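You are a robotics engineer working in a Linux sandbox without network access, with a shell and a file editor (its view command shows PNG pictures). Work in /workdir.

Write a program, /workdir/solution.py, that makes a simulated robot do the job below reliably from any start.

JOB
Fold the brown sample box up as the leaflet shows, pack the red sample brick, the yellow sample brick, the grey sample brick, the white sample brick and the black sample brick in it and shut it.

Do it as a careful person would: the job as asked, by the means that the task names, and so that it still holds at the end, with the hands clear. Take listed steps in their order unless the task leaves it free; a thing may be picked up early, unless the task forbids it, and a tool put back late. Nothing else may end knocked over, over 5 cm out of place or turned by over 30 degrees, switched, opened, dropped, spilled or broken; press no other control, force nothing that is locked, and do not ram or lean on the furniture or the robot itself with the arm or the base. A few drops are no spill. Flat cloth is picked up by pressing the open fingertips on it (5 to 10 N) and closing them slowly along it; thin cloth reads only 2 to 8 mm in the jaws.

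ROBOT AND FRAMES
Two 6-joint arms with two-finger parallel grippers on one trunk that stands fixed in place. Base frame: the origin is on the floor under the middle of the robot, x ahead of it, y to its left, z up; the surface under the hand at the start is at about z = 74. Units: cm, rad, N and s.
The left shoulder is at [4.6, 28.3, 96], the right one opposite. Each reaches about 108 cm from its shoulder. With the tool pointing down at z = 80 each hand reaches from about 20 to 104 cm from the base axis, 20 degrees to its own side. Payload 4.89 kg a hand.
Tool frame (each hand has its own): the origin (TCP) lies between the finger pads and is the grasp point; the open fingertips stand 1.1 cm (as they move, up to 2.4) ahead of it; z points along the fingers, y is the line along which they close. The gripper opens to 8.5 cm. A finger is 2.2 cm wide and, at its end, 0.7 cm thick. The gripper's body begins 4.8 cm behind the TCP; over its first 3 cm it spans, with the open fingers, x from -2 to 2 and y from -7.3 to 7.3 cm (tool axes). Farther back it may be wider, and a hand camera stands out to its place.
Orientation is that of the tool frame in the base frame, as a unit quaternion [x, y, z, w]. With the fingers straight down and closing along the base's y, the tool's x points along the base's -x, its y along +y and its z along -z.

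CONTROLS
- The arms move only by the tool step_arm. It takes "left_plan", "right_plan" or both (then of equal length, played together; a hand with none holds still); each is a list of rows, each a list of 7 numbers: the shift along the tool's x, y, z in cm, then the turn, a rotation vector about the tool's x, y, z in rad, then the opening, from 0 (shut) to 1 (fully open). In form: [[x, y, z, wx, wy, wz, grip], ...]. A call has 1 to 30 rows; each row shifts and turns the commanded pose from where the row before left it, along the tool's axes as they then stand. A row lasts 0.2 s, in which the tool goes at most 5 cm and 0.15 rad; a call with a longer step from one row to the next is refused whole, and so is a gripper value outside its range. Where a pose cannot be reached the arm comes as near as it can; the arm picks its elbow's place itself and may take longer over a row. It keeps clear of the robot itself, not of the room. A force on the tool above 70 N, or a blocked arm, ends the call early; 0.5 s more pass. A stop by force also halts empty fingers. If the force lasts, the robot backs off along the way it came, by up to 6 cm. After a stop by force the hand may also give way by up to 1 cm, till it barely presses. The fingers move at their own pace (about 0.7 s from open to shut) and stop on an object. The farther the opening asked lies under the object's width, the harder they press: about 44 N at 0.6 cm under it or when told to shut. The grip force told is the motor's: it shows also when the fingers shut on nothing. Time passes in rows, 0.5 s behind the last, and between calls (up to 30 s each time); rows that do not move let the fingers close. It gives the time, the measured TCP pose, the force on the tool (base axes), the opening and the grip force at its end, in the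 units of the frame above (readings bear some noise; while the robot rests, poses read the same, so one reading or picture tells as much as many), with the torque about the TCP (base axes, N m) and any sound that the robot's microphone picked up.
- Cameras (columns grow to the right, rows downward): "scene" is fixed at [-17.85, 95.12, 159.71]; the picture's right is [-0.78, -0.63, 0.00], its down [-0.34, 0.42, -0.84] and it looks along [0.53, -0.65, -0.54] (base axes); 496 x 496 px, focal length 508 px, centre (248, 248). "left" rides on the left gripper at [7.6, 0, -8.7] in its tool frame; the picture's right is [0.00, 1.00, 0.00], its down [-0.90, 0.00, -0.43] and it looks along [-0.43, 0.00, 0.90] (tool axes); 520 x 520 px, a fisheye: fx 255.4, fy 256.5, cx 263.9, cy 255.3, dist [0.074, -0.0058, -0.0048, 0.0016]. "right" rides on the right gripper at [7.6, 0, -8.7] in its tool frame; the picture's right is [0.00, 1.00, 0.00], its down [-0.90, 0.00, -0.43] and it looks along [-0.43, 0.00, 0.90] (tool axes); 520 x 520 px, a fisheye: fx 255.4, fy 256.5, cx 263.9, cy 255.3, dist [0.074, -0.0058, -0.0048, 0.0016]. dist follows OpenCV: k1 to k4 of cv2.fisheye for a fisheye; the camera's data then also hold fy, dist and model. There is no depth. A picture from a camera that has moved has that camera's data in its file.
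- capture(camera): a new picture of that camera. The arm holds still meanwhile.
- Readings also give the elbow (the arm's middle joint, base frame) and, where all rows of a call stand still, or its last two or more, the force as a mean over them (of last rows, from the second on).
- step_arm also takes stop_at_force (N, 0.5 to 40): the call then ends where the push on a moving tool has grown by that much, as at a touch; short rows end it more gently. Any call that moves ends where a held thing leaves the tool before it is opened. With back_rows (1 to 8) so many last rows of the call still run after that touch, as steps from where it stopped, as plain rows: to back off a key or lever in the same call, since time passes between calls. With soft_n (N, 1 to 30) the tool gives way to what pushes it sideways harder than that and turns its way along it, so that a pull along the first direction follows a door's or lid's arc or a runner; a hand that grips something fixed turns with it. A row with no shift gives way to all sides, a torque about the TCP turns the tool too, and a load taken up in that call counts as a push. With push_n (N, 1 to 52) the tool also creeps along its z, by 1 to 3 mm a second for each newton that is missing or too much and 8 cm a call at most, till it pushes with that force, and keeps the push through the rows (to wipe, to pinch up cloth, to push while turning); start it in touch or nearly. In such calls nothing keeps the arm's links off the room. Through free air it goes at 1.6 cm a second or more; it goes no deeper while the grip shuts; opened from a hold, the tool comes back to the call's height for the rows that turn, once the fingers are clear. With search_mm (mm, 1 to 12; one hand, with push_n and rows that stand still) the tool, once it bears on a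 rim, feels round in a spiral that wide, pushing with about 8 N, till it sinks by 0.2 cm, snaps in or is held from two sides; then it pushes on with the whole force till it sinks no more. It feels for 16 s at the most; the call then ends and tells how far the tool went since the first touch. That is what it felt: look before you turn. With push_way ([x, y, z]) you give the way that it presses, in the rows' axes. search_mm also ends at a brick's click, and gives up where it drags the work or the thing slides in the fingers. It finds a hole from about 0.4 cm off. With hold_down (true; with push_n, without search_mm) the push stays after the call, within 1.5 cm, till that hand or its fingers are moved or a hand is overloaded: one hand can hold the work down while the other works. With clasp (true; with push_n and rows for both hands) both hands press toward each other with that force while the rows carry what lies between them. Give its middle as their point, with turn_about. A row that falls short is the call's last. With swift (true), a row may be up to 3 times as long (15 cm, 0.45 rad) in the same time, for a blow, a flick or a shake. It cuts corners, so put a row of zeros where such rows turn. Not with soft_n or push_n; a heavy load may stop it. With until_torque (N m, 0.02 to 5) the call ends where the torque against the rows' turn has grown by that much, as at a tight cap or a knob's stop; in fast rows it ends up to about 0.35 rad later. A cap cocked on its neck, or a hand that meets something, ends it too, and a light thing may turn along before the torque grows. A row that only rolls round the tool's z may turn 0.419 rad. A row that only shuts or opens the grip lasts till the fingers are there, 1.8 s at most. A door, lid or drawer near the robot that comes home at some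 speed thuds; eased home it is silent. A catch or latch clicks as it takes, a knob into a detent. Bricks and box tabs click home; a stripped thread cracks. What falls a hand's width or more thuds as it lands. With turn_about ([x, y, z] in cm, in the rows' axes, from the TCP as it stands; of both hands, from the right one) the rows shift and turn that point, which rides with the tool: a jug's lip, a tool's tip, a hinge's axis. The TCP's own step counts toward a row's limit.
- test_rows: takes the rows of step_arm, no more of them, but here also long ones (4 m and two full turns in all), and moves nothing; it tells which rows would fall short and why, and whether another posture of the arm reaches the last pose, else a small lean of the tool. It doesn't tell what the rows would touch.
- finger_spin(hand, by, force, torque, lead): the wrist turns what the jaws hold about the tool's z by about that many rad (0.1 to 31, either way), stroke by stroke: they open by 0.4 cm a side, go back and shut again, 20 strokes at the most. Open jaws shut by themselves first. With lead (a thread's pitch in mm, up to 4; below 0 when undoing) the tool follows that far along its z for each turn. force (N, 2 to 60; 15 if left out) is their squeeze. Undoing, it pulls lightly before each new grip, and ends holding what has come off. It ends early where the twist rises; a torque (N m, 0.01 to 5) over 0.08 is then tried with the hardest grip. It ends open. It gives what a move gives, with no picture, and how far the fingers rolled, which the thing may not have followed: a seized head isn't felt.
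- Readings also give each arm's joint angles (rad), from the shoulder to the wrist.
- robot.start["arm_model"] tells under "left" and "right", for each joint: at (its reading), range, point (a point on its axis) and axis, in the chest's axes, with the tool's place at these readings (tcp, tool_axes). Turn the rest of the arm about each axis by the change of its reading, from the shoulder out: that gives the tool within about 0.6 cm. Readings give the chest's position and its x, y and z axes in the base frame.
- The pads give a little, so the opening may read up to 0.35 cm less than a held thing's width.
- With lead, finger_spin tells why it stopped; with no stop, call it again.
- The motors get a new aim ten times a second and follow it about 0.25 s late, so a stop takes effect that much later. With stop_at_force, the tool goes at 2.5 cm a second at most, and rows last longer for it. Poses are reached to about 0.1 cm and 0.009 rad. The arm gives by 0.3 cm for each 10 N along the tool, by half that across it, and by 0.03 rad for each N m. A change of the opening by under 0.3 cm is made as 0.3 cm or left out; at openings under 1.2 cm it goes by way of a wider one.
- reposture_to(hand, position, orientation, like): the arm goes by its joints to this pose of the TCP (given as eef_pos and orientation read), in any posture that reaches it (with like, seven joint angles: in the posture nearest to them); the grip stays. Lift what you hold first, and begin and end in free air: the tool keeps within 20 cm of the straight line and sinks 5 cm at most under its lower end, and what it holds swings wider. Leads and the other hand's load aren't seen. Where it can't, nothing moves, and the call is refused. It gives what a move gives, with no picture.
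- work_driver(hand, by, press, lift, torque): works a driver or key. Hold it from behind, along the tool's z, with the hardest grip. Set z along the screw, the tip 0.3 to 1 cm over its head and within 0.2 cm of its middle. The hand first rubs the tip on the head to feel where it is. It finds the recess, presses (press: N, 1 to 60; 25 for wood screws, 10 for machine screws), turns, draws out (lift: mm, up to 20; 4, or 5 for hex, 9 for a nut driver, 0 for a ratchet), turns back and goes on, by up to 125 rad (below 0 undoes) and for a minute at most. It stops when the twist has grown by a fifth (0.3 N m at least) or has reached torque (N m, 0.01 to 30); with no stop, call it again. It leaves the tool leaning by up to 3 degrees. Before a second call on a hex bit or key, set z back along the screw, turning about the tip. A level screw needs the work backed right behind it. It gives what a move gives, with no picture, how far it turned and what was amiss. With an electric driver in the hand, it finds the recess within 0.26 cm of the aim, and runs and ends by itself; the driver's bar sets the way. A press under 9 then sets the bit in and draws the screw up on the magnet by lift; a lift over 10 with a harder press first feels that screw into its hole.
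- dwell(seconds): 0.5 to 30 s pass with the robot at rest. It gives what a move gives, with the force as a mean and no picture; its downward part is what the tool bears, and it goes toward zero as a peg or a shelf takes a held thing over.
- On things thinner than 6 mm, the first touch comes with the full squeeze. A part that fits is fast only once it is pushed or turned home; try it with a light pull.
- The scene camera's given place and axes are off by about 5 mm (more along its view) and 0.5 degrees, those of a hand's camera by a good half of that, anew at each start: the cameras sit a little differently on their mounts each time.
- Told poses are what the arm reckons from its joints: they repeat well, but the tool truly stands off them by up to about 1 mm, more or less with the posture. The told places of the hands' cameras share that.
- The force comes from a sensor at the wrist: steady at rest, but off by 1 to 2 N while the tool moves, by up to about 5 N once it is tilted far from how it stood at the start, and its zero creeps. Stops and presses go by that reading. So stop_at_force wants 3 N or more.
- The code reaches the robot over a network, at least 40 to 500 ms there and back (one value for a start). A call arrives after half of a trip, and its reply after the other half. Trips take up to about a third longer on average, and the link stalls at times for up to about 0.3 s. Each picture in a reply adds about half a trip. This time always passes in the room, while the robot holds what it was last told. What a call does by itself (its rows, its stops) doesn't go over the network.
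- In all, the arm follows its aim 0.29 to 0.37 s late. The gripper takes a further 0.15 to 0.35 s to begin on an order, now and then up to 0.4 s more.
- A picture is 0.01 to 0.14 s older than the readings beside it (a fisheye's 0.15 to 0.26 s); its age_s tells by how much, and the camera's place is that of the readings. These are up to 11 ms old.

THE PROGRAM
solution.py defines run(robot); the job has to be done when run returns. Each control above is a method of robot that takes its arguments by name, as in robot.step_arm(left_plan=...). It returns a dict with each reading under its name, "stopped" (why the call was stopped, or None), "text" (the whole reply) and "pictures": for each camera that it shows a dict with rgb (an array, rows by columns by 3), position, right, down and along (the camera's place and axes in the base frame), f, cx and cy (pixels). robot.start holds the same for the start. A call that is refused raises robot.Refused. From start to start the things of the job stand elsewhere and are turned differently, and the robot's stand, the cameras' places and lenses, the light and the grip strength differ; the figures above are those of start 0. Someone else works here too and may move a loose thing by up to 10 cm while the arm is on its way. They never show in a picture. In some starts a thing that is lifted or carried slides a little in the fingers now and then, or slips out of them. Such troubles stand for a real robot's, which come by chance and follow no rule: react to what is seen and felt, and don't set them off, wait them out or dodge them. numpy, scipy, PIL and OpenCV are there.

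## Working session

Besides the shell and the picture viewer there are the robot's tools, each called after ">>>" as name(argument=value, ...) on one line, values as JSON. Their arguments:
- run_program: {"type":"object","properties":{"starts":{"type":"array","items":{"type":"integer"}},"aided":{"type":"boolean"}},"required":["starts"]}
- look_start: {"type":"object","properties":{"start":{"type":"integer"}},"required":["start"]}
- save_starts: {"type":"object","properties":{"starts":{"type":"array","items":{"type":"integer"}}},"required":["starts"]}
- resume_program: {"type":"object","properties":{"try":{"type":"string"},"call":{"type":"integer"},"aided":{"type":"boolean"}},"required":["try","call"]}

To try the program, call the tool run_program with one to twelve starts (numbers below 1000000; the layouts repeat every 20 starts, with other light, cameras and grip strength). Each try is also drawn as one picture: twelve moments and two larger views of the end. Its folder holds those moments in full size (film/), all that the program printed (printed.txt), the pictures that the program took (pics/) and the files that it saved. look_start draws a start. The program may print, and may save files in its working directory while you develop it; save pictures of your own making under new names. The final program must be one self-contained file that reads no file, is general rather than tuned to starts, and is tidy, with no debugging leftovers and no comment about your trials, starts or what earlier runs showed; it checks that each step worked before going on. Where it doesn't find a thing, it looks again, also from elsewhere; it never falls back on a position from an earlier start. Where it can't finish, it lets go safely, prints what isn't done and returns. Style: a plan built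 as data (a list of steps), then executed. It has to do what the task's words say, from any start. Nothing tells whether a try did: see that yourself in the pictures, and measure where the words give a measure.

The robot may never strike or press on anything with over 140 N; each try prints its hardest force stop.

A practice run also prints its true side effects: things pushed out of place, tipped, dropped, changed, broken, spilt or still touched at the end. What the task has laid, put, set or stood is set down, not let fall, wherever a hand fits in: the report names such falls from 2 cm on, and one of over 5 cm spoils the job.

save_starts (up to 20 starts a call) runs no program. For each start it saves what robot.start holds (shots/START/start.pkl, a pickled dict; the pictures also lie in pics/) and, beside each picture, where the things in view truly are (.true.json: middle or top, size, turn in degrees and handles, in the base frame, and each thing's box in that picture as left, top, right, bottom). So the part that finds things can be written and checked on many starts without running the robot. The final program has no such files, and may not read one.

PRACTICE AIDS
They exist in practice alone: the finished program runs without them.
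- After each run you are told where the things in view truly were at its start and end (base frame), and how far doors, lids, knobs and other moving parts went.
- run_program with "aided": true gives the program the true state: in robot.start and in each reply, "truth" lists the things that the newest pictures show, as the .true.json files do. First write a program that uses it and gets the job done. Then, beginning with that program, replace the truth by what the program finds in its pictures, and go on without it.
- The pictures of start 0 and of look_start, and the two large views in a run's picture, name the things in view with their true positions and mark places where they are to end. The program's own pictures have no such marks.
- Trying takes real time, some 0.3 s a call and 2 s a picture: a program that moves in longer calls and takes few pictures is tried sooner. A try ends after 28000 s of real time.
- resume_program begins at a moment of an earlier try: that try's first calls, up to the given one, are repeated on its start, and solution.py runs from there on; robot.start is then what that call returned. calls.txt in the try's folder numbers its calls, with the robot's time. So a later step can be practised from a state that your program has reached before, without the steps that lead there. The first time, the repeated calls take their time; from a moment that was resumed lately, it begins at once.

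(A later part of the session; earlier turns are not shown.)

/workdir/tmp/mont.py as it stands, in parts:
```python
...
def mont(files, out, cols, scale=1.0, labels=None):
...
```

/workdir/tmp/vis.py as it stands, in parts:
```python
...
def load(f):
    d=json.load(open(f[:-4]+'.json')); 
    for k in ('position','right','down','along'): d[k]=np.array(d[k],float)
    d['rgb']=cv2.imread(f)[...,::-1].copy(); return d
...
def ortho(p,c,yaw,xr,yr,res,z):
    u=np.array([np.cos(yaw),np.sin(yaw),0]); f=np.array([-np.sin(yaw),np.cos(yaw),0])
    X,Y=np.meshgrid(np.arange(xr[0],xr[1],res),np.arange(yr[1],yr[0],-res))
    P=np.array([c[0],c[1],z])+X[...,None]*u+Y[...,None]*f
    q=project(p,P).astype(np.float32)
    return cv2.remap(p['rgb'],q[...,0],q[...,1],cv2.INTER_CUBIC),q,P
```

```bash
cd /workdir; cat dev/sk2.py; for f in e9 e12 e13 e14 e15 e16 e17 e18; do echo "#### $f"; cat dev/$f.py; done
```

```text
def vz(u,p): return A(u,p[0],p[1])
def dirv(th): a=np.radians(th); return A(-np.cos(a),np.sin(a))
def roll_pose(th,lean,r):
    """far finger's inner tip edge and the opening for the front panel at total angle th"""
    n=A(np.sin(np.radians(th)),np.cos(np.radians(th))); y=A(np.cos(np.radians(lean)),np.sin(np.radians(lean)))
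    if th<=90: p=A(-7.4,MID)+(5.4+r)*dirv(th)
    else: p=A(-7.4,4.875)+0.65*dirv(45+th/2)+r*dirv(th)
    p=p-n*(MID+max(0,0.7*(n@y)))
    return p,(p[0]+7.55)/y[0]
def front_tool(lean): return rot(U,lean)@frame(-Z,-V)
def goB(b,h,steps,**kw):
    rows=[]; c0=b.cmd[h]
    for u,p,lean,w in steps:
        b.use(h,w,-1); r=b.rows(h,[(vz(u,p),front_tool(lean))],step=0.8); rows+=r
        P,R=b.cmd[h]
        for row in r: P=P+R@A(*row[:3]); R=R@Rot.from_rotvec(row[3:6]).as_matrix()
        b.cmd[h]=(P,R)
    b.cmd[h]=c0
    return b.play({h:rows},**kw)
def lidframe(beta,lam=0):
    """hinge point of the lid, its length direction and inner normal"""
    a=np.radians(beta); c=np.radians(beta+lam)
    return A(0,7.4+4.75*np.cos(a),MID+4.75*np.sin(a)),A(0,np.cos(c),np.sin(c)),A(0,-np.sin(c),np.cos(c))
def raise_lid(b,H,h,G,RH,sg):
    b.off[H]=A(0,0,2.4); b.w[H]=0
    b.go(H,[(G+Z*1.9,rot(U,9)@RH)],step=1)
    R=rot(V,45*sg)@frame(-Z,-U); b.use(h,0)
    b.go(h,[(A(sg*17,19,12),R),(A(sg*16,20,0.8),R),(A(sg*12,20,0.8),R)]); b.log('under',h,cam=h)
    b.go(H,[(G,RH)],step=1); b.log('lower',H)
    def P(be):
        o,s,n=lidframe(be); dep=1+min(1,be/45)
        return o+s*(8.25)-n*((1.25+dep)*np.cos(np.radians(be))+1.2*np.sin(np.radians(be)))+U*sg*(13-dep)
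    for bs in ((15,25,35,45),(55,65,75),(85,92,98)):
        b.go(h,[(P(x),) for x in bs],step=1.5); b.log('lid%d'%bs[-1],h)
    dwell(b,3); b.log('held',h)
    b.go(h,[(P(x),) for x in (80,65,50)]+[(P(50)+U*sg*6,)],step=2.5); b.log('free',h)
def wing_pose(beta,sg,a,tau=45,r=1.7,sv=8.6,back=0):
    o,s,n=lidframe(beta); a=np.radians(a); t=np.radians(tau)
    e=np.cos(a)*U*sg+np.sin(a)*n; d=np.cos(t)*s+np.sin(t)*e; x=np.cos(t)*e-np.sin(t)*s
    return o+U*sg*9.22+s*sv+e*r+d*back,frame(-d,np.cross(-d,x))
def wing(b,h,sg,beta,top=130):
    b.use(h,6); b.off[h]=A(0,0,2.4)
    b.go(h,[wing_pose(beta,sg,0,back=7),wing_pose(beta,sg,0)]); b.log('at wing',h,cam=h)
    b.go(h,[(*wing_pose(beta,sg,0),0)]*4); b.log('clamp',h)
    for aa in ((15,30,45,60),(75,90,100),(110,120,top)):
        b.go(h,[wing_pose(beta,sg,a) for a in aa]); b.log('wing%d'%aa[-1],h)
    dwell(b,4); b.log('held',h,cam='scene')
    b.go(h,[wing_pose(beta,sg,a) for a in (110,95,80)])
    b.go(h,[(*wing_pose(beta,sg,80),3)]*3+[wing_pose(beta,sg,80,back=8)]); b.log('free',h)
def flap_pose(beta,sg,a,r=1.0,back=0):
    o,s,n=lidframe(beta); a=np.radians(a)
    d=np.cos(a)*s+np.sin(a)*n
    return o+s*13.7+d*(r+back),frame(-d,np.cross(-d,U*sg))
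def flap(b,h,sg,beta,low=35,top=135):
    b.use(h,6); b.off[h]=A(0,0,2.4)
    b.go(h,[flap_pose(beta,sg,0,back=7),flap_pose(beta,sg,0)]); b.log('at flap',h,cam=h)
    b.go(h,[(*flap_pose(beta,sg,0),0)]*4); b.log('clamp',h)
    def W(a): return flap_pose(beta+(low-beta)*min(1,a/100),sg,a)
    for aa in ((15,30,45,60),(75,90,100),(110,120,top)):
        b.go(h,[W(a) for a in aa]); b.log('flap%d'%aa[-1],h)
    dwell(b,4); b.log('held',h,cam='scene')
    b.go(h,[flap_pose(be,sg,a) for be,a in ((low,115),(low+5,100),(low+10,82))])
    b.go(h,[(*flap_pose(low+10,sg,82),3)]*3+[flap_pose(low+10,sg,82,back=8)]); b.log('free',h)
def ang(b,n): return b.T['brown sample box '+n]['now']
def ear(b,h,sg,e,top=160,start=-20):
    R=frame(-Z,-U); side=sg
    def at(a,r=3.6):
        s,c=np.sin(np.radians(a)),np.cos(np.radians(a))
        d=r*s-0.125*c-0.3*(1-min(1,max(0,a-100)/40))-(0.9 if a<80 else 0.9*max(0,(100-a)/20))
        return A(sg*(9.65-d),e*(7.2+r*c+0.125*s+1.1*min(1,max(s*2,(a-60)/30))),2.4)
    b.use(h,6.0,side)
    b.go(h,[(at(start)+Z*8,R),(at(start),R)])
    b.go(h,[(at(a),) for a in range(start+10,121,10)],step=0.8); b.log('ear swept',h)
    for a,g in ((135,0.7),(150,0.2),(top,0)):
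        p=at(a); w=9.65-abs(p[0])+0.125+g
        b.use(h,w,side); b.go(h,[(p,)]*2,step=0.8); b.log('ear %d'%a,h)
    dwell(b,5); b.log('ear held',h)
    b.sync(h); b.use(h,4.0,-side); p=A(sg*10.0,p[1],2.4); b.go(h,[(p,)]*3+[(p+Z*6,)],step=1.2); b.log('ear done')
def pinch(b,H,sg,v=2.0):
    RH=frame(-Z,-U); b.use(H,3,0); b.off[H]=A(0,0,2.4); G=A(sg*9.65,v,1.0)
    b.go(H,[(G+Z*9,RH)]); b.sync(H); b.go(H,[(G,RH)]+[(G,RH,0)]*4); b.log('pinch',H)
    return G,RH
def letgo(b,H):
    b.sync(H); t=b.ctip(H); b.go(H,[(t,None,3)]*3+[(t+Z*10,)]); b.sync(H)
def brick(b,h,name,u):
    t=b.T[name+' sample brick']; p=b.B.T@(A(*t['centre'])-b.c); y=b.B.T@rot(Z,t['yaw'])@U
    x0=b.R(h)[:,0]; want=U if h=='right' else -U
    if np.cross(y,-Z)@unit(want-V)<0: y=-y
    R=frame(-Z,y); b.use(h,8.5); b.off[h]=A(0,0,tipz(6.4)); p[2]=0.35
    b.go(h,[(p+Z*9,R),(p,R)]); b.go(h,[(p,R,5)]*3); b.log('grip',h)
    b.go(h,[(p+Z*7,R)]); 
    if name=='red': dwell(b,1); b.log('weigh',h)
    q=A(u,0.2,0.65); R=frame(-Z,np.cross(-Z,want))
    b.go(h,[(q+Z*7,R),(q,R)]); b.log('down',h)
    b.go(h,[(q,R,7.6)]*3+[(q+Z*9,R)])
    if name=='red': dwell(b,1); b.log('empty',h)
def wing2(b,h,sg,b0,b1,top=125,tau=40):
    b.use(h,6); b.off[h]=A(0,0,2.4)
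    W=lambda be,a,**k: wing_pose(be,sg,a,tau=tau,**k)
    b.go(h,[W(b0,0,back=7),W(b0,0)]); b.log('at wing',h,cam=h)
    b.go(h,[(*W(b0,0),0)]*4); b.log('clamp',h)
    b.go(h,[W(b0+(b1-b0)*min(1,a/60),a) for a in np.linspace(0,top,10)[1:]]); b.log('wing',h)
    dwell(b,4); b.log('held',h,cam='scene')
    b.go(h,[W(b1,a) for a in (110,95)]+[W(b0,75)])
    b.go(h,[(*W(b0,75),3)]*3+[W(b0,75,back=8)]); b.log('free',h)
def rebase(b,c,yaw):
    b.c=A(c[0],c[1],74); b.B=rot(Z,yaw)
#### e9
def run(robot):
    b=Bot(robot)
    b.log('h',cam='scene')
    side_wall(b,'right','left',1); park(b,'left',-1); b.log('R',cam='right')
    side_wall(b,'left','right',-1); b.log('L',cam='left')
    ear(b,'left',-1,-1); b.log('',cam='left'); ear(b,'left',-1,1)
    park(b,'right',1)
    hold(b,'left',(-3,0),-U,20,y=camy(-U))
    b.log('',cam='right')
    ear(b,'right',1,-1); ear(b,'right',1,1)
    up(b,'right',16); b.log('end',cam='right')
#### e12
def run(robot):
    b=Bot(robot)
    b.log('h',cam='right')
    b.use('left',0); b.use('right',8.5)
    H='left'; h='right'
    b.sync(H); b.go(H,[(b.ctip(H)+Z*8,)])
    RH=frame(-Z,-U); b.use(H,3,0); b.off[H]=A(0,0,2.4); G=A(-9.65,2.0,1.0)
    b.go(H,[(G+Z*7,RH),(G,RH)])
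    b.go(H,[(G,RH,0)]*4); b.log('pinch',H)
    b.go(H,[(G+Z*2.5,rot(U,-4)@RH)],step=1); b.log('lift',H)
    c=Crease((-6,-7.4),-V,9.93,1)
    b.use(h,7,1); R=c.tool(35)
    b.go(h,[(A(-6,-20,12),R),(A(-6,-19,0.7),R),(A(-6,-16.4,0.7),R)]); b.log('under',h,cam='right scene')
    b.go(H,[(G,RH)],step=1); b.log('lower',H)
    for a0,a1 in ((12,30),(35,50),(55,75)):
        b.go(h,[(c.at(8.9-(a-10)*0.012,a,MID),) for a in np.linspace(a0,a1,5)],step=1); b.log('up',h)
    dwell(b,2); b.log('held',h)
    t=b.ctip(h); b.go(h,[(t-V*11,),(A(0,-21,6.5),)]); b.log('free',h,cam='right')
    b.use(h,4.3,-1)
    R=c.tool(38)
    b.go(h,[(A(0,-17,6.5),R),(A(0,-12.5,7),R)],step=1.5); b.log('B0',h)
    b.go(h,[(A(0,-8.2,8.0),R)],step=1.); b.log('B',h,cam='scene')
    def P(th,r=3.2):
        a=np.radians(th)
        return A(0,-7.2-r*np.cos(a),4.9+r*np.sin(a))+0.5*A(0,-np.sin(a),-np.cos(a))
    for ths in ((100,115,130),(145,160,175),(185,195,205)):
        b.go(h,[(P(t),) for t in ths],step=0.6); b.log('th%d'%ths[-1],h)
    b.log('',cam='scene right')
    for th,ln in ((215,30),(230,22),(245,12)):
        b.use(h,4.3-(th-205)*0.045,-1)
        b.go(h,[(P(th),c.tool(ln))]*2,step=0.5); b.log('th%d'%th,h)
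    for w in (1.8,1.2,0.8):
        b.use(h,w,1); b.go(h,[(A(0,-7.55,1.5),c.tool(0))]*3,step=0.5); b.log('w%.1f'%w,h)
    dwell(b,2); b.log('',h)
    b.use(h,4,0); b.go(h,[(A(0,-7.1,1.7),)]*3+[(A(0,-7.1,14),)]); b.log('end',h,cam='right scene')
#### e13
def run(robot):
    b=Bot(robot)
    b.c=A(48.9,-4.05,74)
    H='left'; h='right'
    b.use(H,0); b.use('right',0,-1)
    RH=frame(-Z,-U); b.off[H]=A(0,0,2.4); G=A(-9.76,1.94,0.4)
    b.go(H,[(G+Z*3.2,rot(U,-4)@RH)],step=1)
    R=front_tool(42)
    b.go(h,[(A(-6,-21,12),R),(A(-6,-19.5,0.9),R),(A(-6,-16.4,0.9),R)]); b.log('under',h,cam='right')
    b.go(H,[(G,RH)],step=1); b.log('lower',H)
    goB(b,h,[(-6,roll_pose(a,42,3)[0],42,0) for a in (15,22,30)]); b.log('a30',h)
    goB(b,h,[(u,roll_pose(a,40,3)[0],40,w) for a,u,w in ((38,-6,1.5),(46,-5.5,3),(54,-4.5,4.6),(62,-3.5,4.6))]); b.log('a62',h)
    goB(b,h,[(u,roll_pose(a,38,3)[0],38,4.6) for a,u in ((70,-2.5),(78,-1.5),(86,-0.5),(90,0),(100,0))]); b.log('a100',h)
    for ths in ((110,120,130),(140,150,160),(170,180,190)):
        goB(b,h,[(0,roll_pose(a,38,3)[0],38,4.6) for a in ths]); b.log('th%d'%ths[-1],h)
    b.log('',cam='right')
    for th,ln in ((205,33),(220,27),(235,19),(248,11),(258,5),(265,2),(270,0)):
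        p,w=roll_pose(th,ln,3)
        goB(b,h,[(0,p,ln,w)]*3); b.log('th%d w%.1f'%(th,w),h)
    dwell(b,2); b.log('',h)
    b.sync(h); b.use(h,4,0); b.go(h,[(A(0,-7.1,2),)]*3+[(A(0,-7.1,14),)]); b.log('end',h,cam='right scene')
#### e14
def run(robot):
    b=Bot(robot)
    b.c=A(48.9,-4.05,74)
    H='left'; h='right'
    b.use(H,0); b.use('right',3.5,-1)
    b.log('',h,cam='right')
    for ln,w,z in ((18,3.5,2.6),(8,3.5,1.6),(0,3.4,0.55)):
        goB(b,h,[(0,A(-7.55+w*np.cos(np.radians(ln)),z),ln,w)]*2); b.log('w%.1f'%w,h)
    for w in (2.6,1.9,1.3,0.6):
        goB(b,h,[(0,A(-7.55+max(w,0.9),0.55),0,w)]*3); b.log('w%.1f'%w,h)
    dwell(b,2); b.log('',h)
    b.sync(h); b.use(h,1.4,0); b.go(h,[(A(0,-7.1,0.6),)]*3); b.log('rel',h)
    b.use(h,4,0); b.go(h,[(A(0,-7.1,0.7),)]*3+[(A(0,-7.1,14),)]); b.log('end',h,cam='right scene')
#### e15
def run(robot):
    b=Bot(robot)
    b.c=A(48.8,-3.9,74)
    H='left'; h='right'
    b.use(H,0); b.use(h,0)
    b.go(h,[(A(0,-7.07,6.5),)]*4+[(A(0,-7.07,5.3),)]); b.log('',h,cam='right')
    b.press(h,(0,0,-15),8); b.log('seat',h); print(b.last['text'][-300:],[k for k in b.last])
    b.sync(h); b.go(h,[(A(0,-7,14),)]); b.sync(h); b.log('seated',h)
    b.off[H]=A(0,0,2.4); G=b.ctip(H); RH=b.R(H)
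    b.go(h,[(A(12,0,16),)])
    raise_lid(b,H,h,G,RH,1)
    b.log('',cam='right')
    wing(b,h,1,54)
    b.go(h,[(A(6,18,30),frame(-Z,-U))])
    flap(b,h,1,52)
    b.log('end',cam='right scene')
#### e16
def run(robot):
    b=Bot(robot)
    b.c=A(48.8,-3.9,74)
    b.use('left',0); b.use('right',0); b.log('',cam='right')
    b.go('right',[(A(12,4,14),frame(-Z,-U))])
    ear(b,'right',1,1,start=30)
    G,RH=pinch(b,'right',1)
    letgo(b,'left'); b.log('',cam='left')
    ear(b,'left',-1,1,start=30)
    raise_lid(b,'right','left',G,RH,-1)
    b.go('left',[(A(-22,5,20),frame(-Z,-U))]); b.log('',cam='left')
    letgo(b,'right')
    for n,u in (('red',0),('yellow',3.45),('grey',6.9)): brick(b,'right',n,u)
    b.go('right',[(A(25,0,20),)])
    for n,u in (('white',-3.45),('black',-6.9)): brick(b,'left',n,u)
    b.go('left',[(A(-25,0,20),)]); b.log('packed',cam='scene')
#### e17
def wing2(b,h,sg,b0,b1,top=125):
    b.use(h,6); b.off[h]=A(0,0,2.4)
    b.go(h,[wing_pose(b0,sg,0,back=7),wing_pose(b0,sg,0)]); b.log('at wing',h,cam=h)
    b.go(h,[(*wing_pose(b0,sg,0),0)]*4); b.log('clamp',h)
    for aa in ((15,30,45,60),(75,90,100),(110,120,top)):
        b.go(h,[wing_pose(b0+(b1-b0)*min(1,a/60),sg,a) for a in aa]); b.log('wing%d'%aa[-1],h)
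    dwell(b,4); b.log('held',h,cam='scene')
    b.go(h,[wing_pose(b1,sg,a) for a in (110,95)]+[wing_pose(b0,sg,75)])
    b.go(h,[(*wing_pose(b0,sg,75),3)]*3+[wing_pose(b0,sg,75,back=8)]); b.log('free',h)
def run(robot):
    b=Bot(robot)
    b.c=A(48.8,-3.9,74)
    wing2(b,'right',1,38,50)
    b.go('right',[(A(25,5,25),frame(-Z,-U))]); b.log('',cam='right')
#### e18
def run(robot):
    b=Bot(robot)
    b.go('right',[(A(35,5,25),)])
    H='left'; RH=frame(-Z,-V); b.use(H,3); b.off[H]=A(0,0,2.4); G=A(0,-7.07,1.2)
    b.go(H,[(G+Z*12,frame(-Z,-U)),(G+Z*9,RH)]); b.sync(H); b.go(H,[(G,RH)]+[(G,RH,0)]*4); b.log('pinch',H)
    b.go(H,[(G+Z*0.7,)]); b.log('lift',H)
    c0=b.c.copy()
    for k in (1,2,3):
        rebase(b,c0+(A(55,0,74)-c0)*k/3,-89-91*k/3); b.go(H,[(G+Z*0.7,RH)],step=2,turn=0.1)
    b.go(H,[(G,RH)]); b.log('moved',H,cam='scene')
    b.go('right',[(A(-18,22,30),frame(-Z,V))])
    wing2(b,'right',-1,39,55)
    b.go('right',[(A(-5,25,32),frame(-Z,V))]); b.log('',cam='right')
```

```bash
cd /workdir; ls runs/023_start3 runs/023_start3/film runs/023_start3/pics start0/pics; tail -32 runs/023_start3/calls.txt | cut -c1-160; cat runs/023_start3/printed.txt | cut -c1-260; cat tmp/vis.py; cat tmp/mont.py
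```

```text
runs/023_start3:
calls.txt
film
film.png
pics
printed.txt
solution.py

runs/023_start3/film:
00_380s.png
01_380s.png
02_402s.png
03_402s.png
04_424s.png
05_424s.png
06_426s.png
07_426s.png
08_443s.png
09_443s.png
10_452s.png
11_452s.png

runs/023_start3/pics:
234_scene.json
234_scene.png
237_right.json
237_right.png
241_scene.json
241_scene.png
245_right.json
245_right.png

start0/pics:
000_left.json
000_left.png
000_right.json
000_right.png
000_scene.json
000_scene.png
166 381.9 s step_arm
167 385.1 s step_arm
168 385.4 s capture
169 388.0 s step_arm
170 390.5 s step_arm
171 392.6 s step_arm
172 394.5 s step_arm
173 399.3 s dwell
174 399.6 s capture
175 402.1 s step_arm
176 404.4 s step_arm
177 406.3 s step_arm
178 407.8 s step_arm
179 413.5 s step_arm
180 416.6 s step_arm
181 417.8 s step_arm
182 420.0 s step_arm
183 422.1 s step_arm
184 424.4 s step_arm
185 425.5 s step_arm
186 425.8 s capture
187 431.5 s step_arm
188 433.3 s step_arm
189 433.6 s capture
190 436.3 s step_arm
191 437.6 s step_arm
192 442.4 s dwell
193 442.7 s capture
194 445.4 s step_arm
195 447.9 s step_arm
196 451.1 s step_arm
197 451.4 s capture
417s/8 pinch l:[-0.02 -7.07  1.26] F[-0.5 -1.1  3.5] w0.96 Iw=96 Fw=90 Wt=84 Ls=91 Rs=91 LBe=94 RBe=93 Bw=39 Lid=-1 box=[0.  0.  0.1],-89,t0
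418s/10 lift l:[-0.11 -7.15  1.8 ] F[ 0.   0.5 -3.4] w0.96 Iw=96 Fw=90 Wt=84 Ls=91 Rs=91 LBe=94 RBe=93 Bw=39 Lid=-1 box=[-0.1 -0.1  0.6],-89,t1
426s/26 moved l:[ 0.01 -7.15  1.38] F[-0.3 -0.2 -2.1] w0.96 Iw=96 Fw=90 Wt=84 Ls=91 Rs=91 LBe=94 RBe=93 Bw=38 box=[ 0.1 -0.1  0.2],-180,t0
   TEXT right hand out of reach, approached as far as the arm can: row 1 (row 1: joint 6 at its end (1 is at the shoulder); short by 1.2 cm and 0.087 rad)
433s/42 at wing r:[-17.87  21.79  28.78] F[-0.5 -0.2  0. ] w6.01 Iw=96 Fw=90 Wt=84 Ls=91 Rs=91 LBe=94 RBe=93 Bw=38 Lid=-1 box=[ 0.1 -0.1  0.2],-180,t0
436s/46 clamp r:[-17.88  21.8   28.79] F[-0.2 -0.2  0.1] w0.0 Iw=96 Fw=90 Wt=84 Ls=91 Rs=91 LBe=94 RBe=93 Bw=38 Lid=-1 box=[ 0.1 -0.1  0.2],-180,t0
   TEXT right hand out of reach, approached as far as the arm can: row 2 (row 2: joint 6 at its end (1 is at the shoulder); short by 0.6 cm and 0.14 rad)
438s/49 wing r:[-17.77  20.99  28.75] F[ 0.3 -0.3  0. ] w0.0 Iw=96 Fw=90 Wt=84 Ls=91 Rs=91 LBe=94 RBe=93 Bw=38 Lid=-1 box=[ 0.1 -0.1  0.2],-180,t0
442s/57 held r:[-17.77  20.97  28.74] F[-0.3 -0.1 -0.3] w0.0 Iw=96 Fw=90 Wt=84 Ls=91 Rs=91 LBe=94 RBe=93 Bw=38 Lid=-1 box=[ 0.1 -0.1  0.2],-180,t0
448s/66 free r:[-12.06  22.98  33.4 ] F[ 2.  -0.7 -0.8] w3.0 Iw=96 Fw=90 Wt=84 Ls=91 Rs=91 LBe=94 RBe=93 Bw=38 Lid=-1 box=[ 0.1 -0.1  0.2],-180,t0
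451s/72  Iw=96 Fw=90 Wt=84 Ls=91 Rs=91 LBe=94 RBe=93 Bw=38 Lid=-1 box=[ 0.1 -0.1  0.2],-180,t0
import json, cv2, numpy as np, glob
def load(f):
    d=json.load(open(f[:-4]+'.json')); 
    for k in ('position','right','down','along'): d[k]=np.array(d[k],float)
    d['rgb']=cv2.imread(f)[...,::-1].copy(); return d
def project(p,P):
    d=np.asarray(P,float)-p['position']
    x=d@p['right']; y=d@p['down']; z=d@p['along']
    if p.get('model')=='fisheye':
        r=np.hypot(x,y)+1e-9; t=np.arctan2(r,z); k=p['dist']; t2=t*t
        td=t*(1+t2*(k[0]+t2*(k[1]+t2*(k[2]+t2*k[3]))))
        return np.stack([p['cx']+p['f']*td*x/r,p['cy']+p['fy']*td*y/r],-1)
    return np.stack([p['cx']+p['f']*x/z,p['cy']+p['f']*y/z],-1)
def ortho(p,c,yaw,xr,yr,res,z):
    u=np.array([np.cos(yaw),np.sin(yaw),0]); f=np.array([-np.sin(yaw),np.cos(yaw),0])
    X,Y=np.meshgrid(np.arange(xr[0],xr[1],res),np.arange(yr[1],yr[0],-res))
    P=np.array([c[0],c[1],z])+X[...,None]*u+Y[...,None]*f
    q=project(p,P).astype(np.float32)
    return cv2.remap(p['rgb'],q[...,0],q[...,1],cv2.INTER_CUBIC),q,P
import sys, cv2, numpy as np
def mont(files, out, cols, scale=1.0, labels=None):
    ims=[cv2.imread(f) if isinstance(f,str) else f for f in files]
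    ims=[cv2.resize(i,None,fx=scale,fy=scale,interpolation=cv2.INTER_AREA if scale<1 else cv2.INTER_CUBIC) for i in ims]
    h=max(i.shape[0] for i in ims); w=max(i.shape[1] for i in ims)
    rows=(len(ims)+cols-1)//cols
    M=np.zeros((rows*h,cols*w,3),np.uint8)
    for k,i in enumerate(ims):
        r,c=divmod(k,cols); M[r*h:r*h+i.shape[0],c*w:c*w+i.shape[1]]=i
        cv2.putText(M,str(labels[k]) if labels else str(k),(c*w+4,r*h+16),0,0.55,(0,255,255),2)
    cv2.imwrite(out,M)
if __name__=='__main__':
    import os
    fs=sys.argv[4:]
    mont(fs,sys.argv[1],int(sys.argv[2]),float(sys.argv[3]),[os.path.basename(f)[:-4] for f in fs])
```

View /workdir/runs/023_start3/film.png

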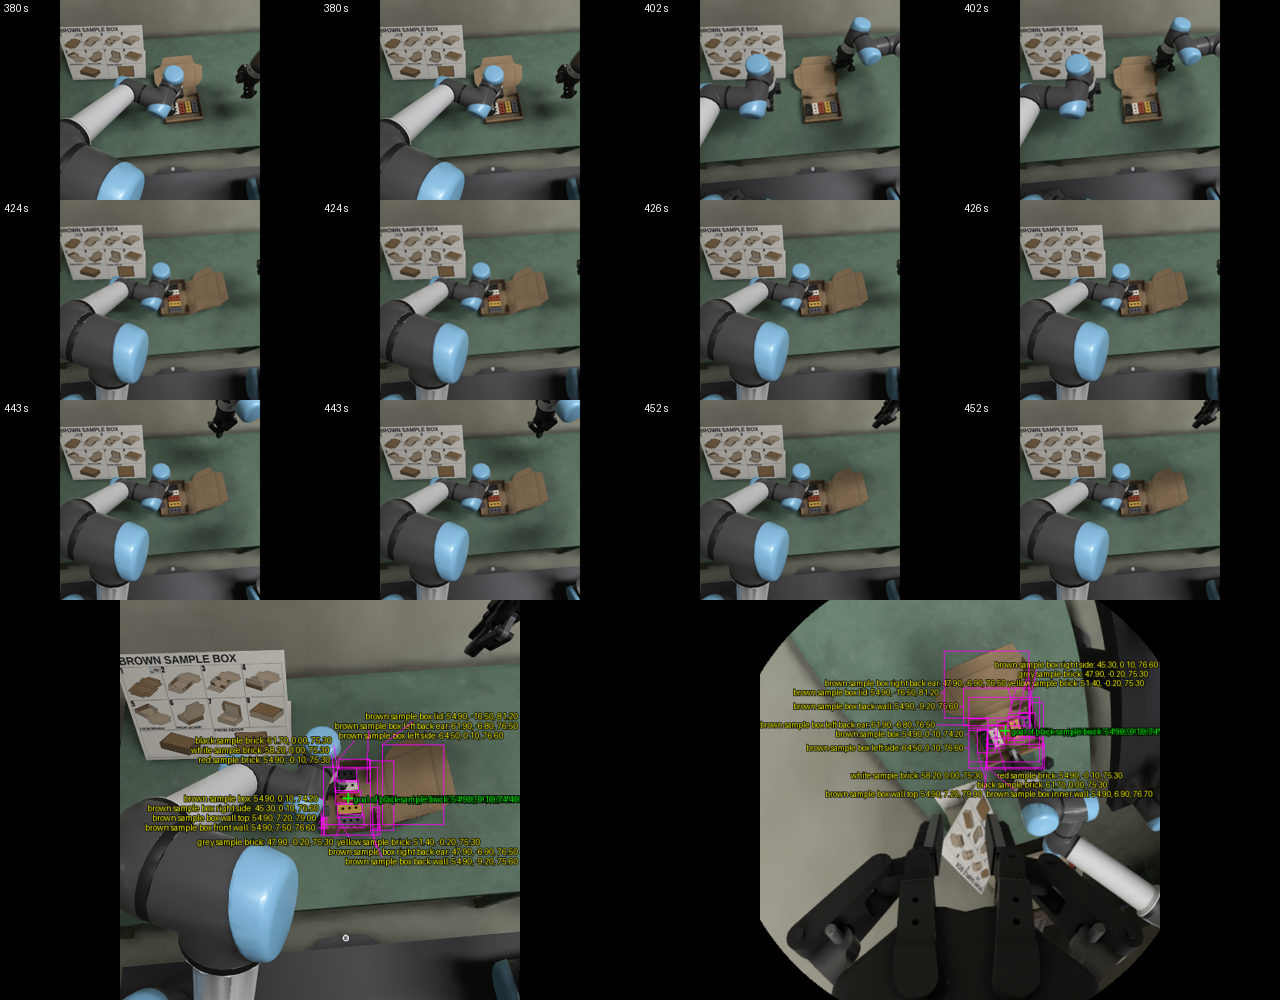

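```bash
cd /workdir; ls shots/3 shots/3/pics; python3 - <<'E'
import json,pickle,glob
t=json.load(open('shots/3/pics/000_scene.true.json'))
for x in (t if isinstance(t,list) else t.get('things',t)): print(json.dumps(x)[:330])
s=pickle.load(open('shots/3/start.pkl','rb'))
print(s.keys()); print(s['arm_model'])
E
```

```text
shots/3:
pics
start.pkl

shots/3/pics:
000_left.json
000_left.png
000_left.true.json
000_right.json
000_right.png
000_right.true.json
000_scene.json
000_scene.png
000_scene.true.json
{"name": "brown sample box", "centre": [48.6, -4.0, 74.1], "size": [19.3, 14.8, 0.3], "yaw": -88.0, "tilt": 0, "foot_top_z": [74.0, 74.3], "box": [255, 237, 352, 309]}
{"name": "red sample brick", "centre": [54.6, -27.9, 74.9], "size": [6.4, 3.0, 1.9], "yaw": 36.0, "tilt": 0, "foot_top_z": [74.0, 75.9], "box": [389, 223, 421, 253]}
{"name": "brown sample box inside", "top": [48.8, -4.0, 74.3], "size": [16.6, 11.1], "yaw": -88.0}
{"name": "yellow sample brick", "centre": [44.5, -26.2, 74.9], "size": [6.4, 3.0, 1.9], "yaw": 2.0, "tilt": 0, "foot_top_z": [74.0, 75.9], "box": [395, 265, 418, 296]}
{"name": "grey sample brick", "centre": [63.9, -21.0, 74.9], "size": [6.4, 3.0, 1.9], "yaw": -35.0, "tilt": 0, "foot_top_z": [74.0, 75.9], "box": [355, 188, 379, 218]}
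{"name": "white sample brick", "centre": [55.2, 24.6, 74.9], "size": [6.4, 3.0, 1.9], "yaw": 44.0, "tilt": 0, "foot_top_z": [74.0, 75.9], "box": [156, 238, 187, 268]}
{"name": "black sample brick", "centre": [46.6, 21.9, 74.9], "size": [6.4, 3.0, 1.9], "yaw": -162.0, "tilt": 0, "foot_top_z": [74.0, 75.9], "box": [173, 272, 197, 306]}
{"name": "leaflet", "centre": [76.5, 35.3, 87.3], "size": [42.0, 19.3, 26.5], "yaw": -101.0, "tilt": 0, "foot_top_z": [74.0, 100.5], "box": [0, 72, 217, 219]}
{"name": "brown sample box left lid wing", "centre": [67.6, 7.6, 74.1], "handles": [[68.6, 8.9, 74.1]], "moves": "turns", "axis": [1.0, 0.03, 0.0], "pivot": [67.3, 5.8, 74.1], "now": 0.0, "shut_open": [90.0, 0.0], "box": [232, 177, 254, 224]}
{"name": "brown sample box left back ear", "centre": [57.9, 8.3, 74.1], "handles": [[60.0, 7.4, 74.1]], "moves": "turns", "axis": [0.03, -1.0, 0.0], "pivot": [55.3, 8.3, 74.1], "now": 0.0, "shut_open": [90.0, 0.0], "box": [234, 225, 254, 249]}
{"name": "brown sample box right back ear", "centre": [58.7, -15.7, 74.1], "handles": [[60.7, -15.2, 74.1]], "moves": "turns", "axis": [0.03, -1.0, 0.0], "pivot": [56.1, -15.9, 74.1], "now": 0.0, "shut_open": [90.0, 0.0], "box": [337, 215, 359, 238]}
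{"name": "brown sample box right side", "centre": [49.0, -16.0, 74.1], "moves": "turns", "axis": [-1.0, -0.03, 0.0], "pivot": [48.9, -13.7, 74.1], "now": 0.0, "shut_open": [90.0, 0.0], "box": [340, 235, 373, 298]}
{"name": "brown sample box left side", "centre": [48.2, 8.0, 74.1], "moves": "turns", "axis": [1.0, 0.03, 0.0], "pivot": [48.3, 5.6, 74.1], "now": 0.0, "shut_open": [90.0, 0.0], "box": [234, 247, 263, 310]}
{"name": "brown sample box right lid wing", "centre": [68.3, -14.4, 74.1], "handles": [[69.4, -15.6, 74.1]], "moves": "turns", "axis": [-1.0, -0.03, 0.0], "pivot": [68.0, -12.6, 74.1], "now": 0.0, "shut_open": [90.0, 0.0], "box": [324, 169, 346, 216]}
{"name": "brown sample box lid", "centre": [67.6, -3.4, 74.1], "moves": "turns", "axis": [0.03, -1.0, 0.0], "pivot": [60.7, -3.6, 74.1], "now": 0.0, "shut_open": [90.0, 0.0], "box": [247, 167, 334, 226]}
{"name": "brown sample box right front ear", "centre": [39.0, -16.4, 74.1], "handles": [[36.7, -16.0, 74.1]], "moves": "turns", "axis": [-0.03, 1.0, 0.0], "pivot": [42.0, -16.3, 74.1], "now": -0.0, "shut_open": [90.0, 0.0], "box": [353, 296, 376, 325]}
dict_keys(['stopped', 'text', 'clock', 'left_eef_pos', 'left_orientation', 'left_contact_force', 'left_ft_torque', 'left_opening', 'left_finger_force', 'left_joint angles', 'left_elbow', 'right_eef_pos', 'right_orientation', 'right_contact_force', 'right_ft_torque', 'right_opening', 'right_finger_force', 'right_joint angles', 'right_elbow', 'chest position', 'chest axes', 'pictures', 'arm_model'])
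{'left': {'at': [0.08919, 0.32079, 0.0, 1.60658, 1.92824, 1.57062, 0.08919], 'range': [[-2.96706, 2.96706], [-1.65806, 1.95477], [0.0, 0.0], [0.03491, 2.86234], [-1.15192, 4.76475], [-2.96706, 2.96706], [-3.05433, 3.05433]], 'point': [[6.0, 42.0, 0.0], [4.77, 28.25, 0.0], [4.77, 28.25, 0.0], [19.29, 40.11, 40.33], [55.87, 36.84, 26.65], [54.74, 24.19, 26.65], [64.71, 23.29, 16.66]], 'axis': [[0.0, 0.0, -1.0], [0.0891, 0.996, 0.0], [0.0, 0.0, 0.0], [0.0891, 0.996, 0.0], [-0.0891, -0.996, 0.0], [0.996, -0.0891, 0.0009], [-0.0009, 0.0002, 1.0]], 'slides': [False, False, False, False, False, False, False], 'tcp': [64.72, 23.29, 2.45], 'tool_axes': [[-1.0, 0.0, -0.0009], [0.0, 1.0, -0.0002], [0.0009, -0.0002, -1.0]]}, 'right': {'at': [0.05463, 0.07627, 0.0, 1.73625, 1.81218, 1.57062, 0.05463], 'range': [[-2.96706, 2.96706], [-1.65806, 1.95477], [0.0, 0.0], [0.03491, 2.86234], [-1.15192, 4.76475], [-2.96706, 2.96706], [-3.05433, 3.05433]], 'point': [[6.0, -42.0, 0.0], [5.25, -28.22, 0.0], [5.25, -28.22, 0.0], [9.19, -41.12, 42.38], [47.2, -39.05, 32.99], [46.5, -26.37, 32.99], [56.49, -25.82, 22.99]], 'axis': [[0.0, 0.0, 1.0], [-0.0546, 0.9985, 0.0], [0.0, 0.0, 0.0], [-0.0546, 0.9985, 0.0], [0.0546, -0.9985, 0.0], [-0.9985, -0.0546, 0.0004], [-0.0004, 0.0001, -1.0]], 'slides': [False, False, False, False, False, False, False], 'tcp': [56.48, -25.82, 8.79], 'tool_axes': [[-1.0, 0.0, 0.0004], [0.0, 1.0, 0.0001], [-0.0004, 0.0001, -1.0]]}}
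```

```bash
cd /workdir; cat > tmp/maps.py <<'E'
import sys; sys.path.insert(0,'tmp')
from vis import *; from mont import mont
ims=[]
def rect(c,yaw,a,b):
    y=np.radians(yaw); u=np.array([np.cos(y),np.sin(y)]); v=np.array([-u[1],u[0]])
    return np.array([c[:2]+u*s*a/2+v*t*b/2 for s,t in((-1,-1),(1,-1),(1,1),(-1,1))])
for s in range(20):
    T={}
    for cam in('scene','left','right'):
        for x in json.load(open(f'shots/{s}/pics/000_{cam}.true.json')): T[x['name']]=x
    p=load(f'shots/{s}/pics/000_scene.png'); res=0.45
    im,q,P=ortho(p,(0,0),-np.pi/2,(-70,70),(0,115),res,74); im=im[...,::-1].copy()
    px=lambda P:np.array([[(70-a[1])/res,(115-a[0])/res] for a in P]).astype(np.int32)
    for n,x in T.items():
        if 'brick' in n and 'goal' not in n or n=='leaflet':
            cv2.polylines(im,[px(rect(np.array(x['centre']),x['yaw'],*x['size'][:2]))],True,(0,0,255) if n=='leaflet' else (255,255,0),1)
    b=T['brown sample box']; y=np.radians(b['yaw']); v=np.array([-np.sin(y),np.cos(y),0])
    cv2.polylines(im,[px(rect(np.array(b['centre'])+v*6,b['yaw'],28.5,47.3))],True,(0,255,255),1)
    for xx in (20,40,60,80,100): cv2.circle(im,tuple(map(int,px([(xx,0)])[0])),2,(255,0,255),-1)
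    ims.append(im)
    B=np.array([[np.cos(y),np.sin(y)],[-np.sin(y),np.cos(y)]])
    print(s,b['centre'][:2],b['yaw'],'leaf',T.get('leaflet',{}).get('centre'),T.get('leaflet',{}).get('yaw'),' '.join(n[0]+str((B@(np.array(x['centre'][:2])-b['centre'][:2])).round().astype(int).tolist()).replace(' ','') for n,x in T.items() if n.endswith('brick')))
mont(ims,'tmp/a.png',5,1)
E
python3 tmp/maps.py
```

```text
Traceback (most recent call last):
  File "/workdir/tmp/maps.py", line 10, in <module>
    for x in json.load(open(f'shots/{s}/pics/000_{cam}.true.json')): T[x['name']]=x
                                                                       ~^^^^^^^^
TypeError: string indices must be integers, not 'str'
```

View /workdir/tmp/a.png

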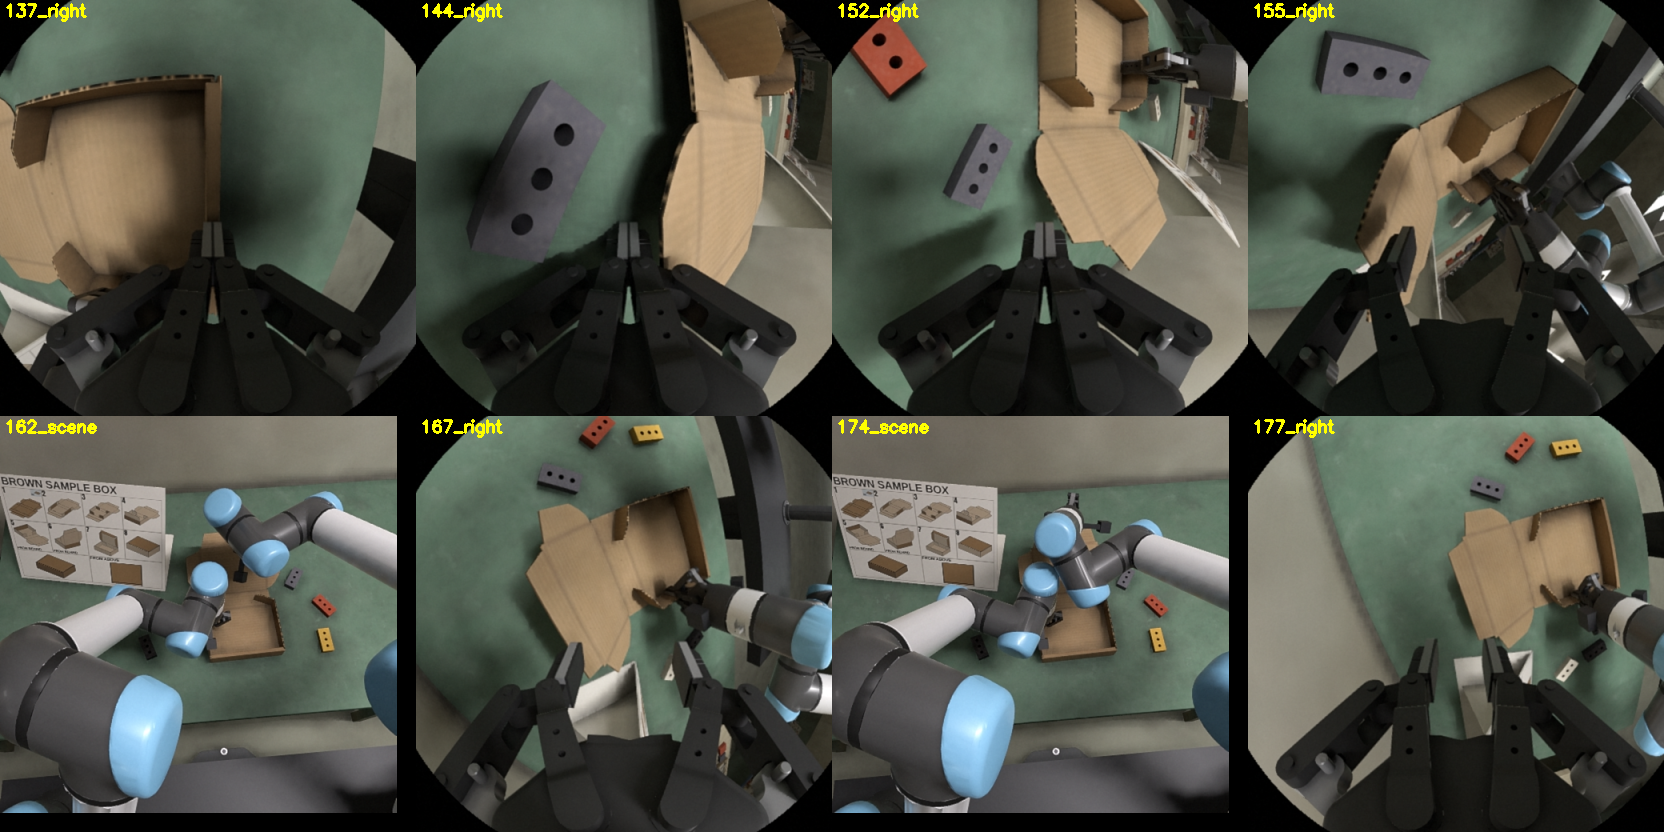

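```bash
cd /workdir; python3 - <<'E'
s=open('tmp/maps.py').read()
s=s.replace("for x in json.load(open(f'shots/{s}/pics/000_{cam}.true.json')): T[x['name']]=x","j=json.load(open(f'shots/{s}/pics/000_{cam}.true.json'))\n        for x in (j if isinstance(j,list) else j['things']): T[x['name']]=x")
open('tmp/maps.py','w').write(s)
E
python3 tmp/maps.py
```

```text
0 [64.6, -2.3] -115.0 leaf [81.1, 35.6, 87.3] -97.0 r[14,-22] y[26,-21] g[45,-1] w[-17,-27] b[-23,-18]
1 [50.2, 0.3] 74.0 leaf [82.0, 45.7, 87.3] -99.0 r[-30,-6] y[-14,-30] g[-24,-24] w[31,5] b[22,-7]
2 [66.0, 6.9] -77.0 leaf [96.1, 45.3, 87.3] -84.0 r[24,-20] y[28,1] g[36,-17] w[-26,-8] b[-19,18]
3 [48.6, -4.0] -88.0 leaf [76.5, 35.3, 87.3] -101.0 r[24,5] y[22,-5] g[18,15] w[-28,8] b[-26,-1]
4 [57.4, 7.9] -74.0 leaf [76.9, 49.9, 87.3] -90.0 r[19,-17] y[6,-28] g[19,-37] w[-23,-10] b[-25,-23]
5 [52.6, 8.5] -112.0 leaf [82.7, 38.1, 87.3] -83.0 r[30,4] y[20,18] g[32,16] w[-13,-16] b[-25,4]
6 [49.0, 3.1] -99.0 leaf [86.2, 41.4, 87.3] -86.0 r[27,15] y[20,7] g[22,-9] w[-17,-15] b[-32,5]
7 [35.8, -13.2] -102.0 leaf [67.9, 26.4, 87.3] -98.0 r[27,15] y[17,6] g[21,23] w[-25,-5] b[-26,4]
8 [50.3, -0.3] -102.0 leaf None None r[21,-2] y[6,32] g[20,15] w[-31,-14] b[-30,2]
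9 [54.6, 1.6] -83.0 leaf None None r[24,-3] y[26,-18] g[21,-27] w[-29,-13] b[-20,-3]
10 [64.4, 5.8] -148.0 leaf None None r[24,-9] y[35,8] g[17,19] w[9,-34] b[16,-24]
11 [43.6, -4.2] -73.0 leaf None None r[12,-20] y[29,-10] g[25,8] w[-32,-2] b[-20,6]
12 [42.9, 0.2] -124.0 leaf [77.3, 39.2, 87.3] -89.0 r[19,24] y[23,1] g[17,34] w[-20,-18] b[-34,-2]
13 [48.2, 9.1] -105.0 leaf [80.2, 47.9, 87.3] -88.0 r[28,21] y[19,4] g[18,12] w[-27,1] b[-37,0]
14 [61.2, -20.3] 12.0 leaf None None r[-17,-15] y[1,-26] g[-20,-1] w[9,44] b[-3,41]
15 [67.8, -4.3] 80.0 leaf None None r[-20,18] y[-20,2] g[-18,-20] w[22,16] b[29,1]
16 [56.0, -5.7] -114.0 leaf None None r[19,19] y[19,31] g[28,13] w[-18,-19] b[-18,1]
17 [69.1, -3.0] 68.0 leaf [87.3, 35.5, 87.3] -98.0 r[-20,26] y[-31,14] g[-24,-6] w[28,35] b[24,20]
18 [62.2, -3.4] 74.0 leaf None None r[-31,-9] y[-31,21] g[-30,2] w[17,17] b[19,30]
19 [41.9, 8.5] -97.0 leaf [78.7, 46.8, 87.3] -78.0 r[25,2] y[18,-9] g[16,21] w[-29,2] b[-28,13]
```

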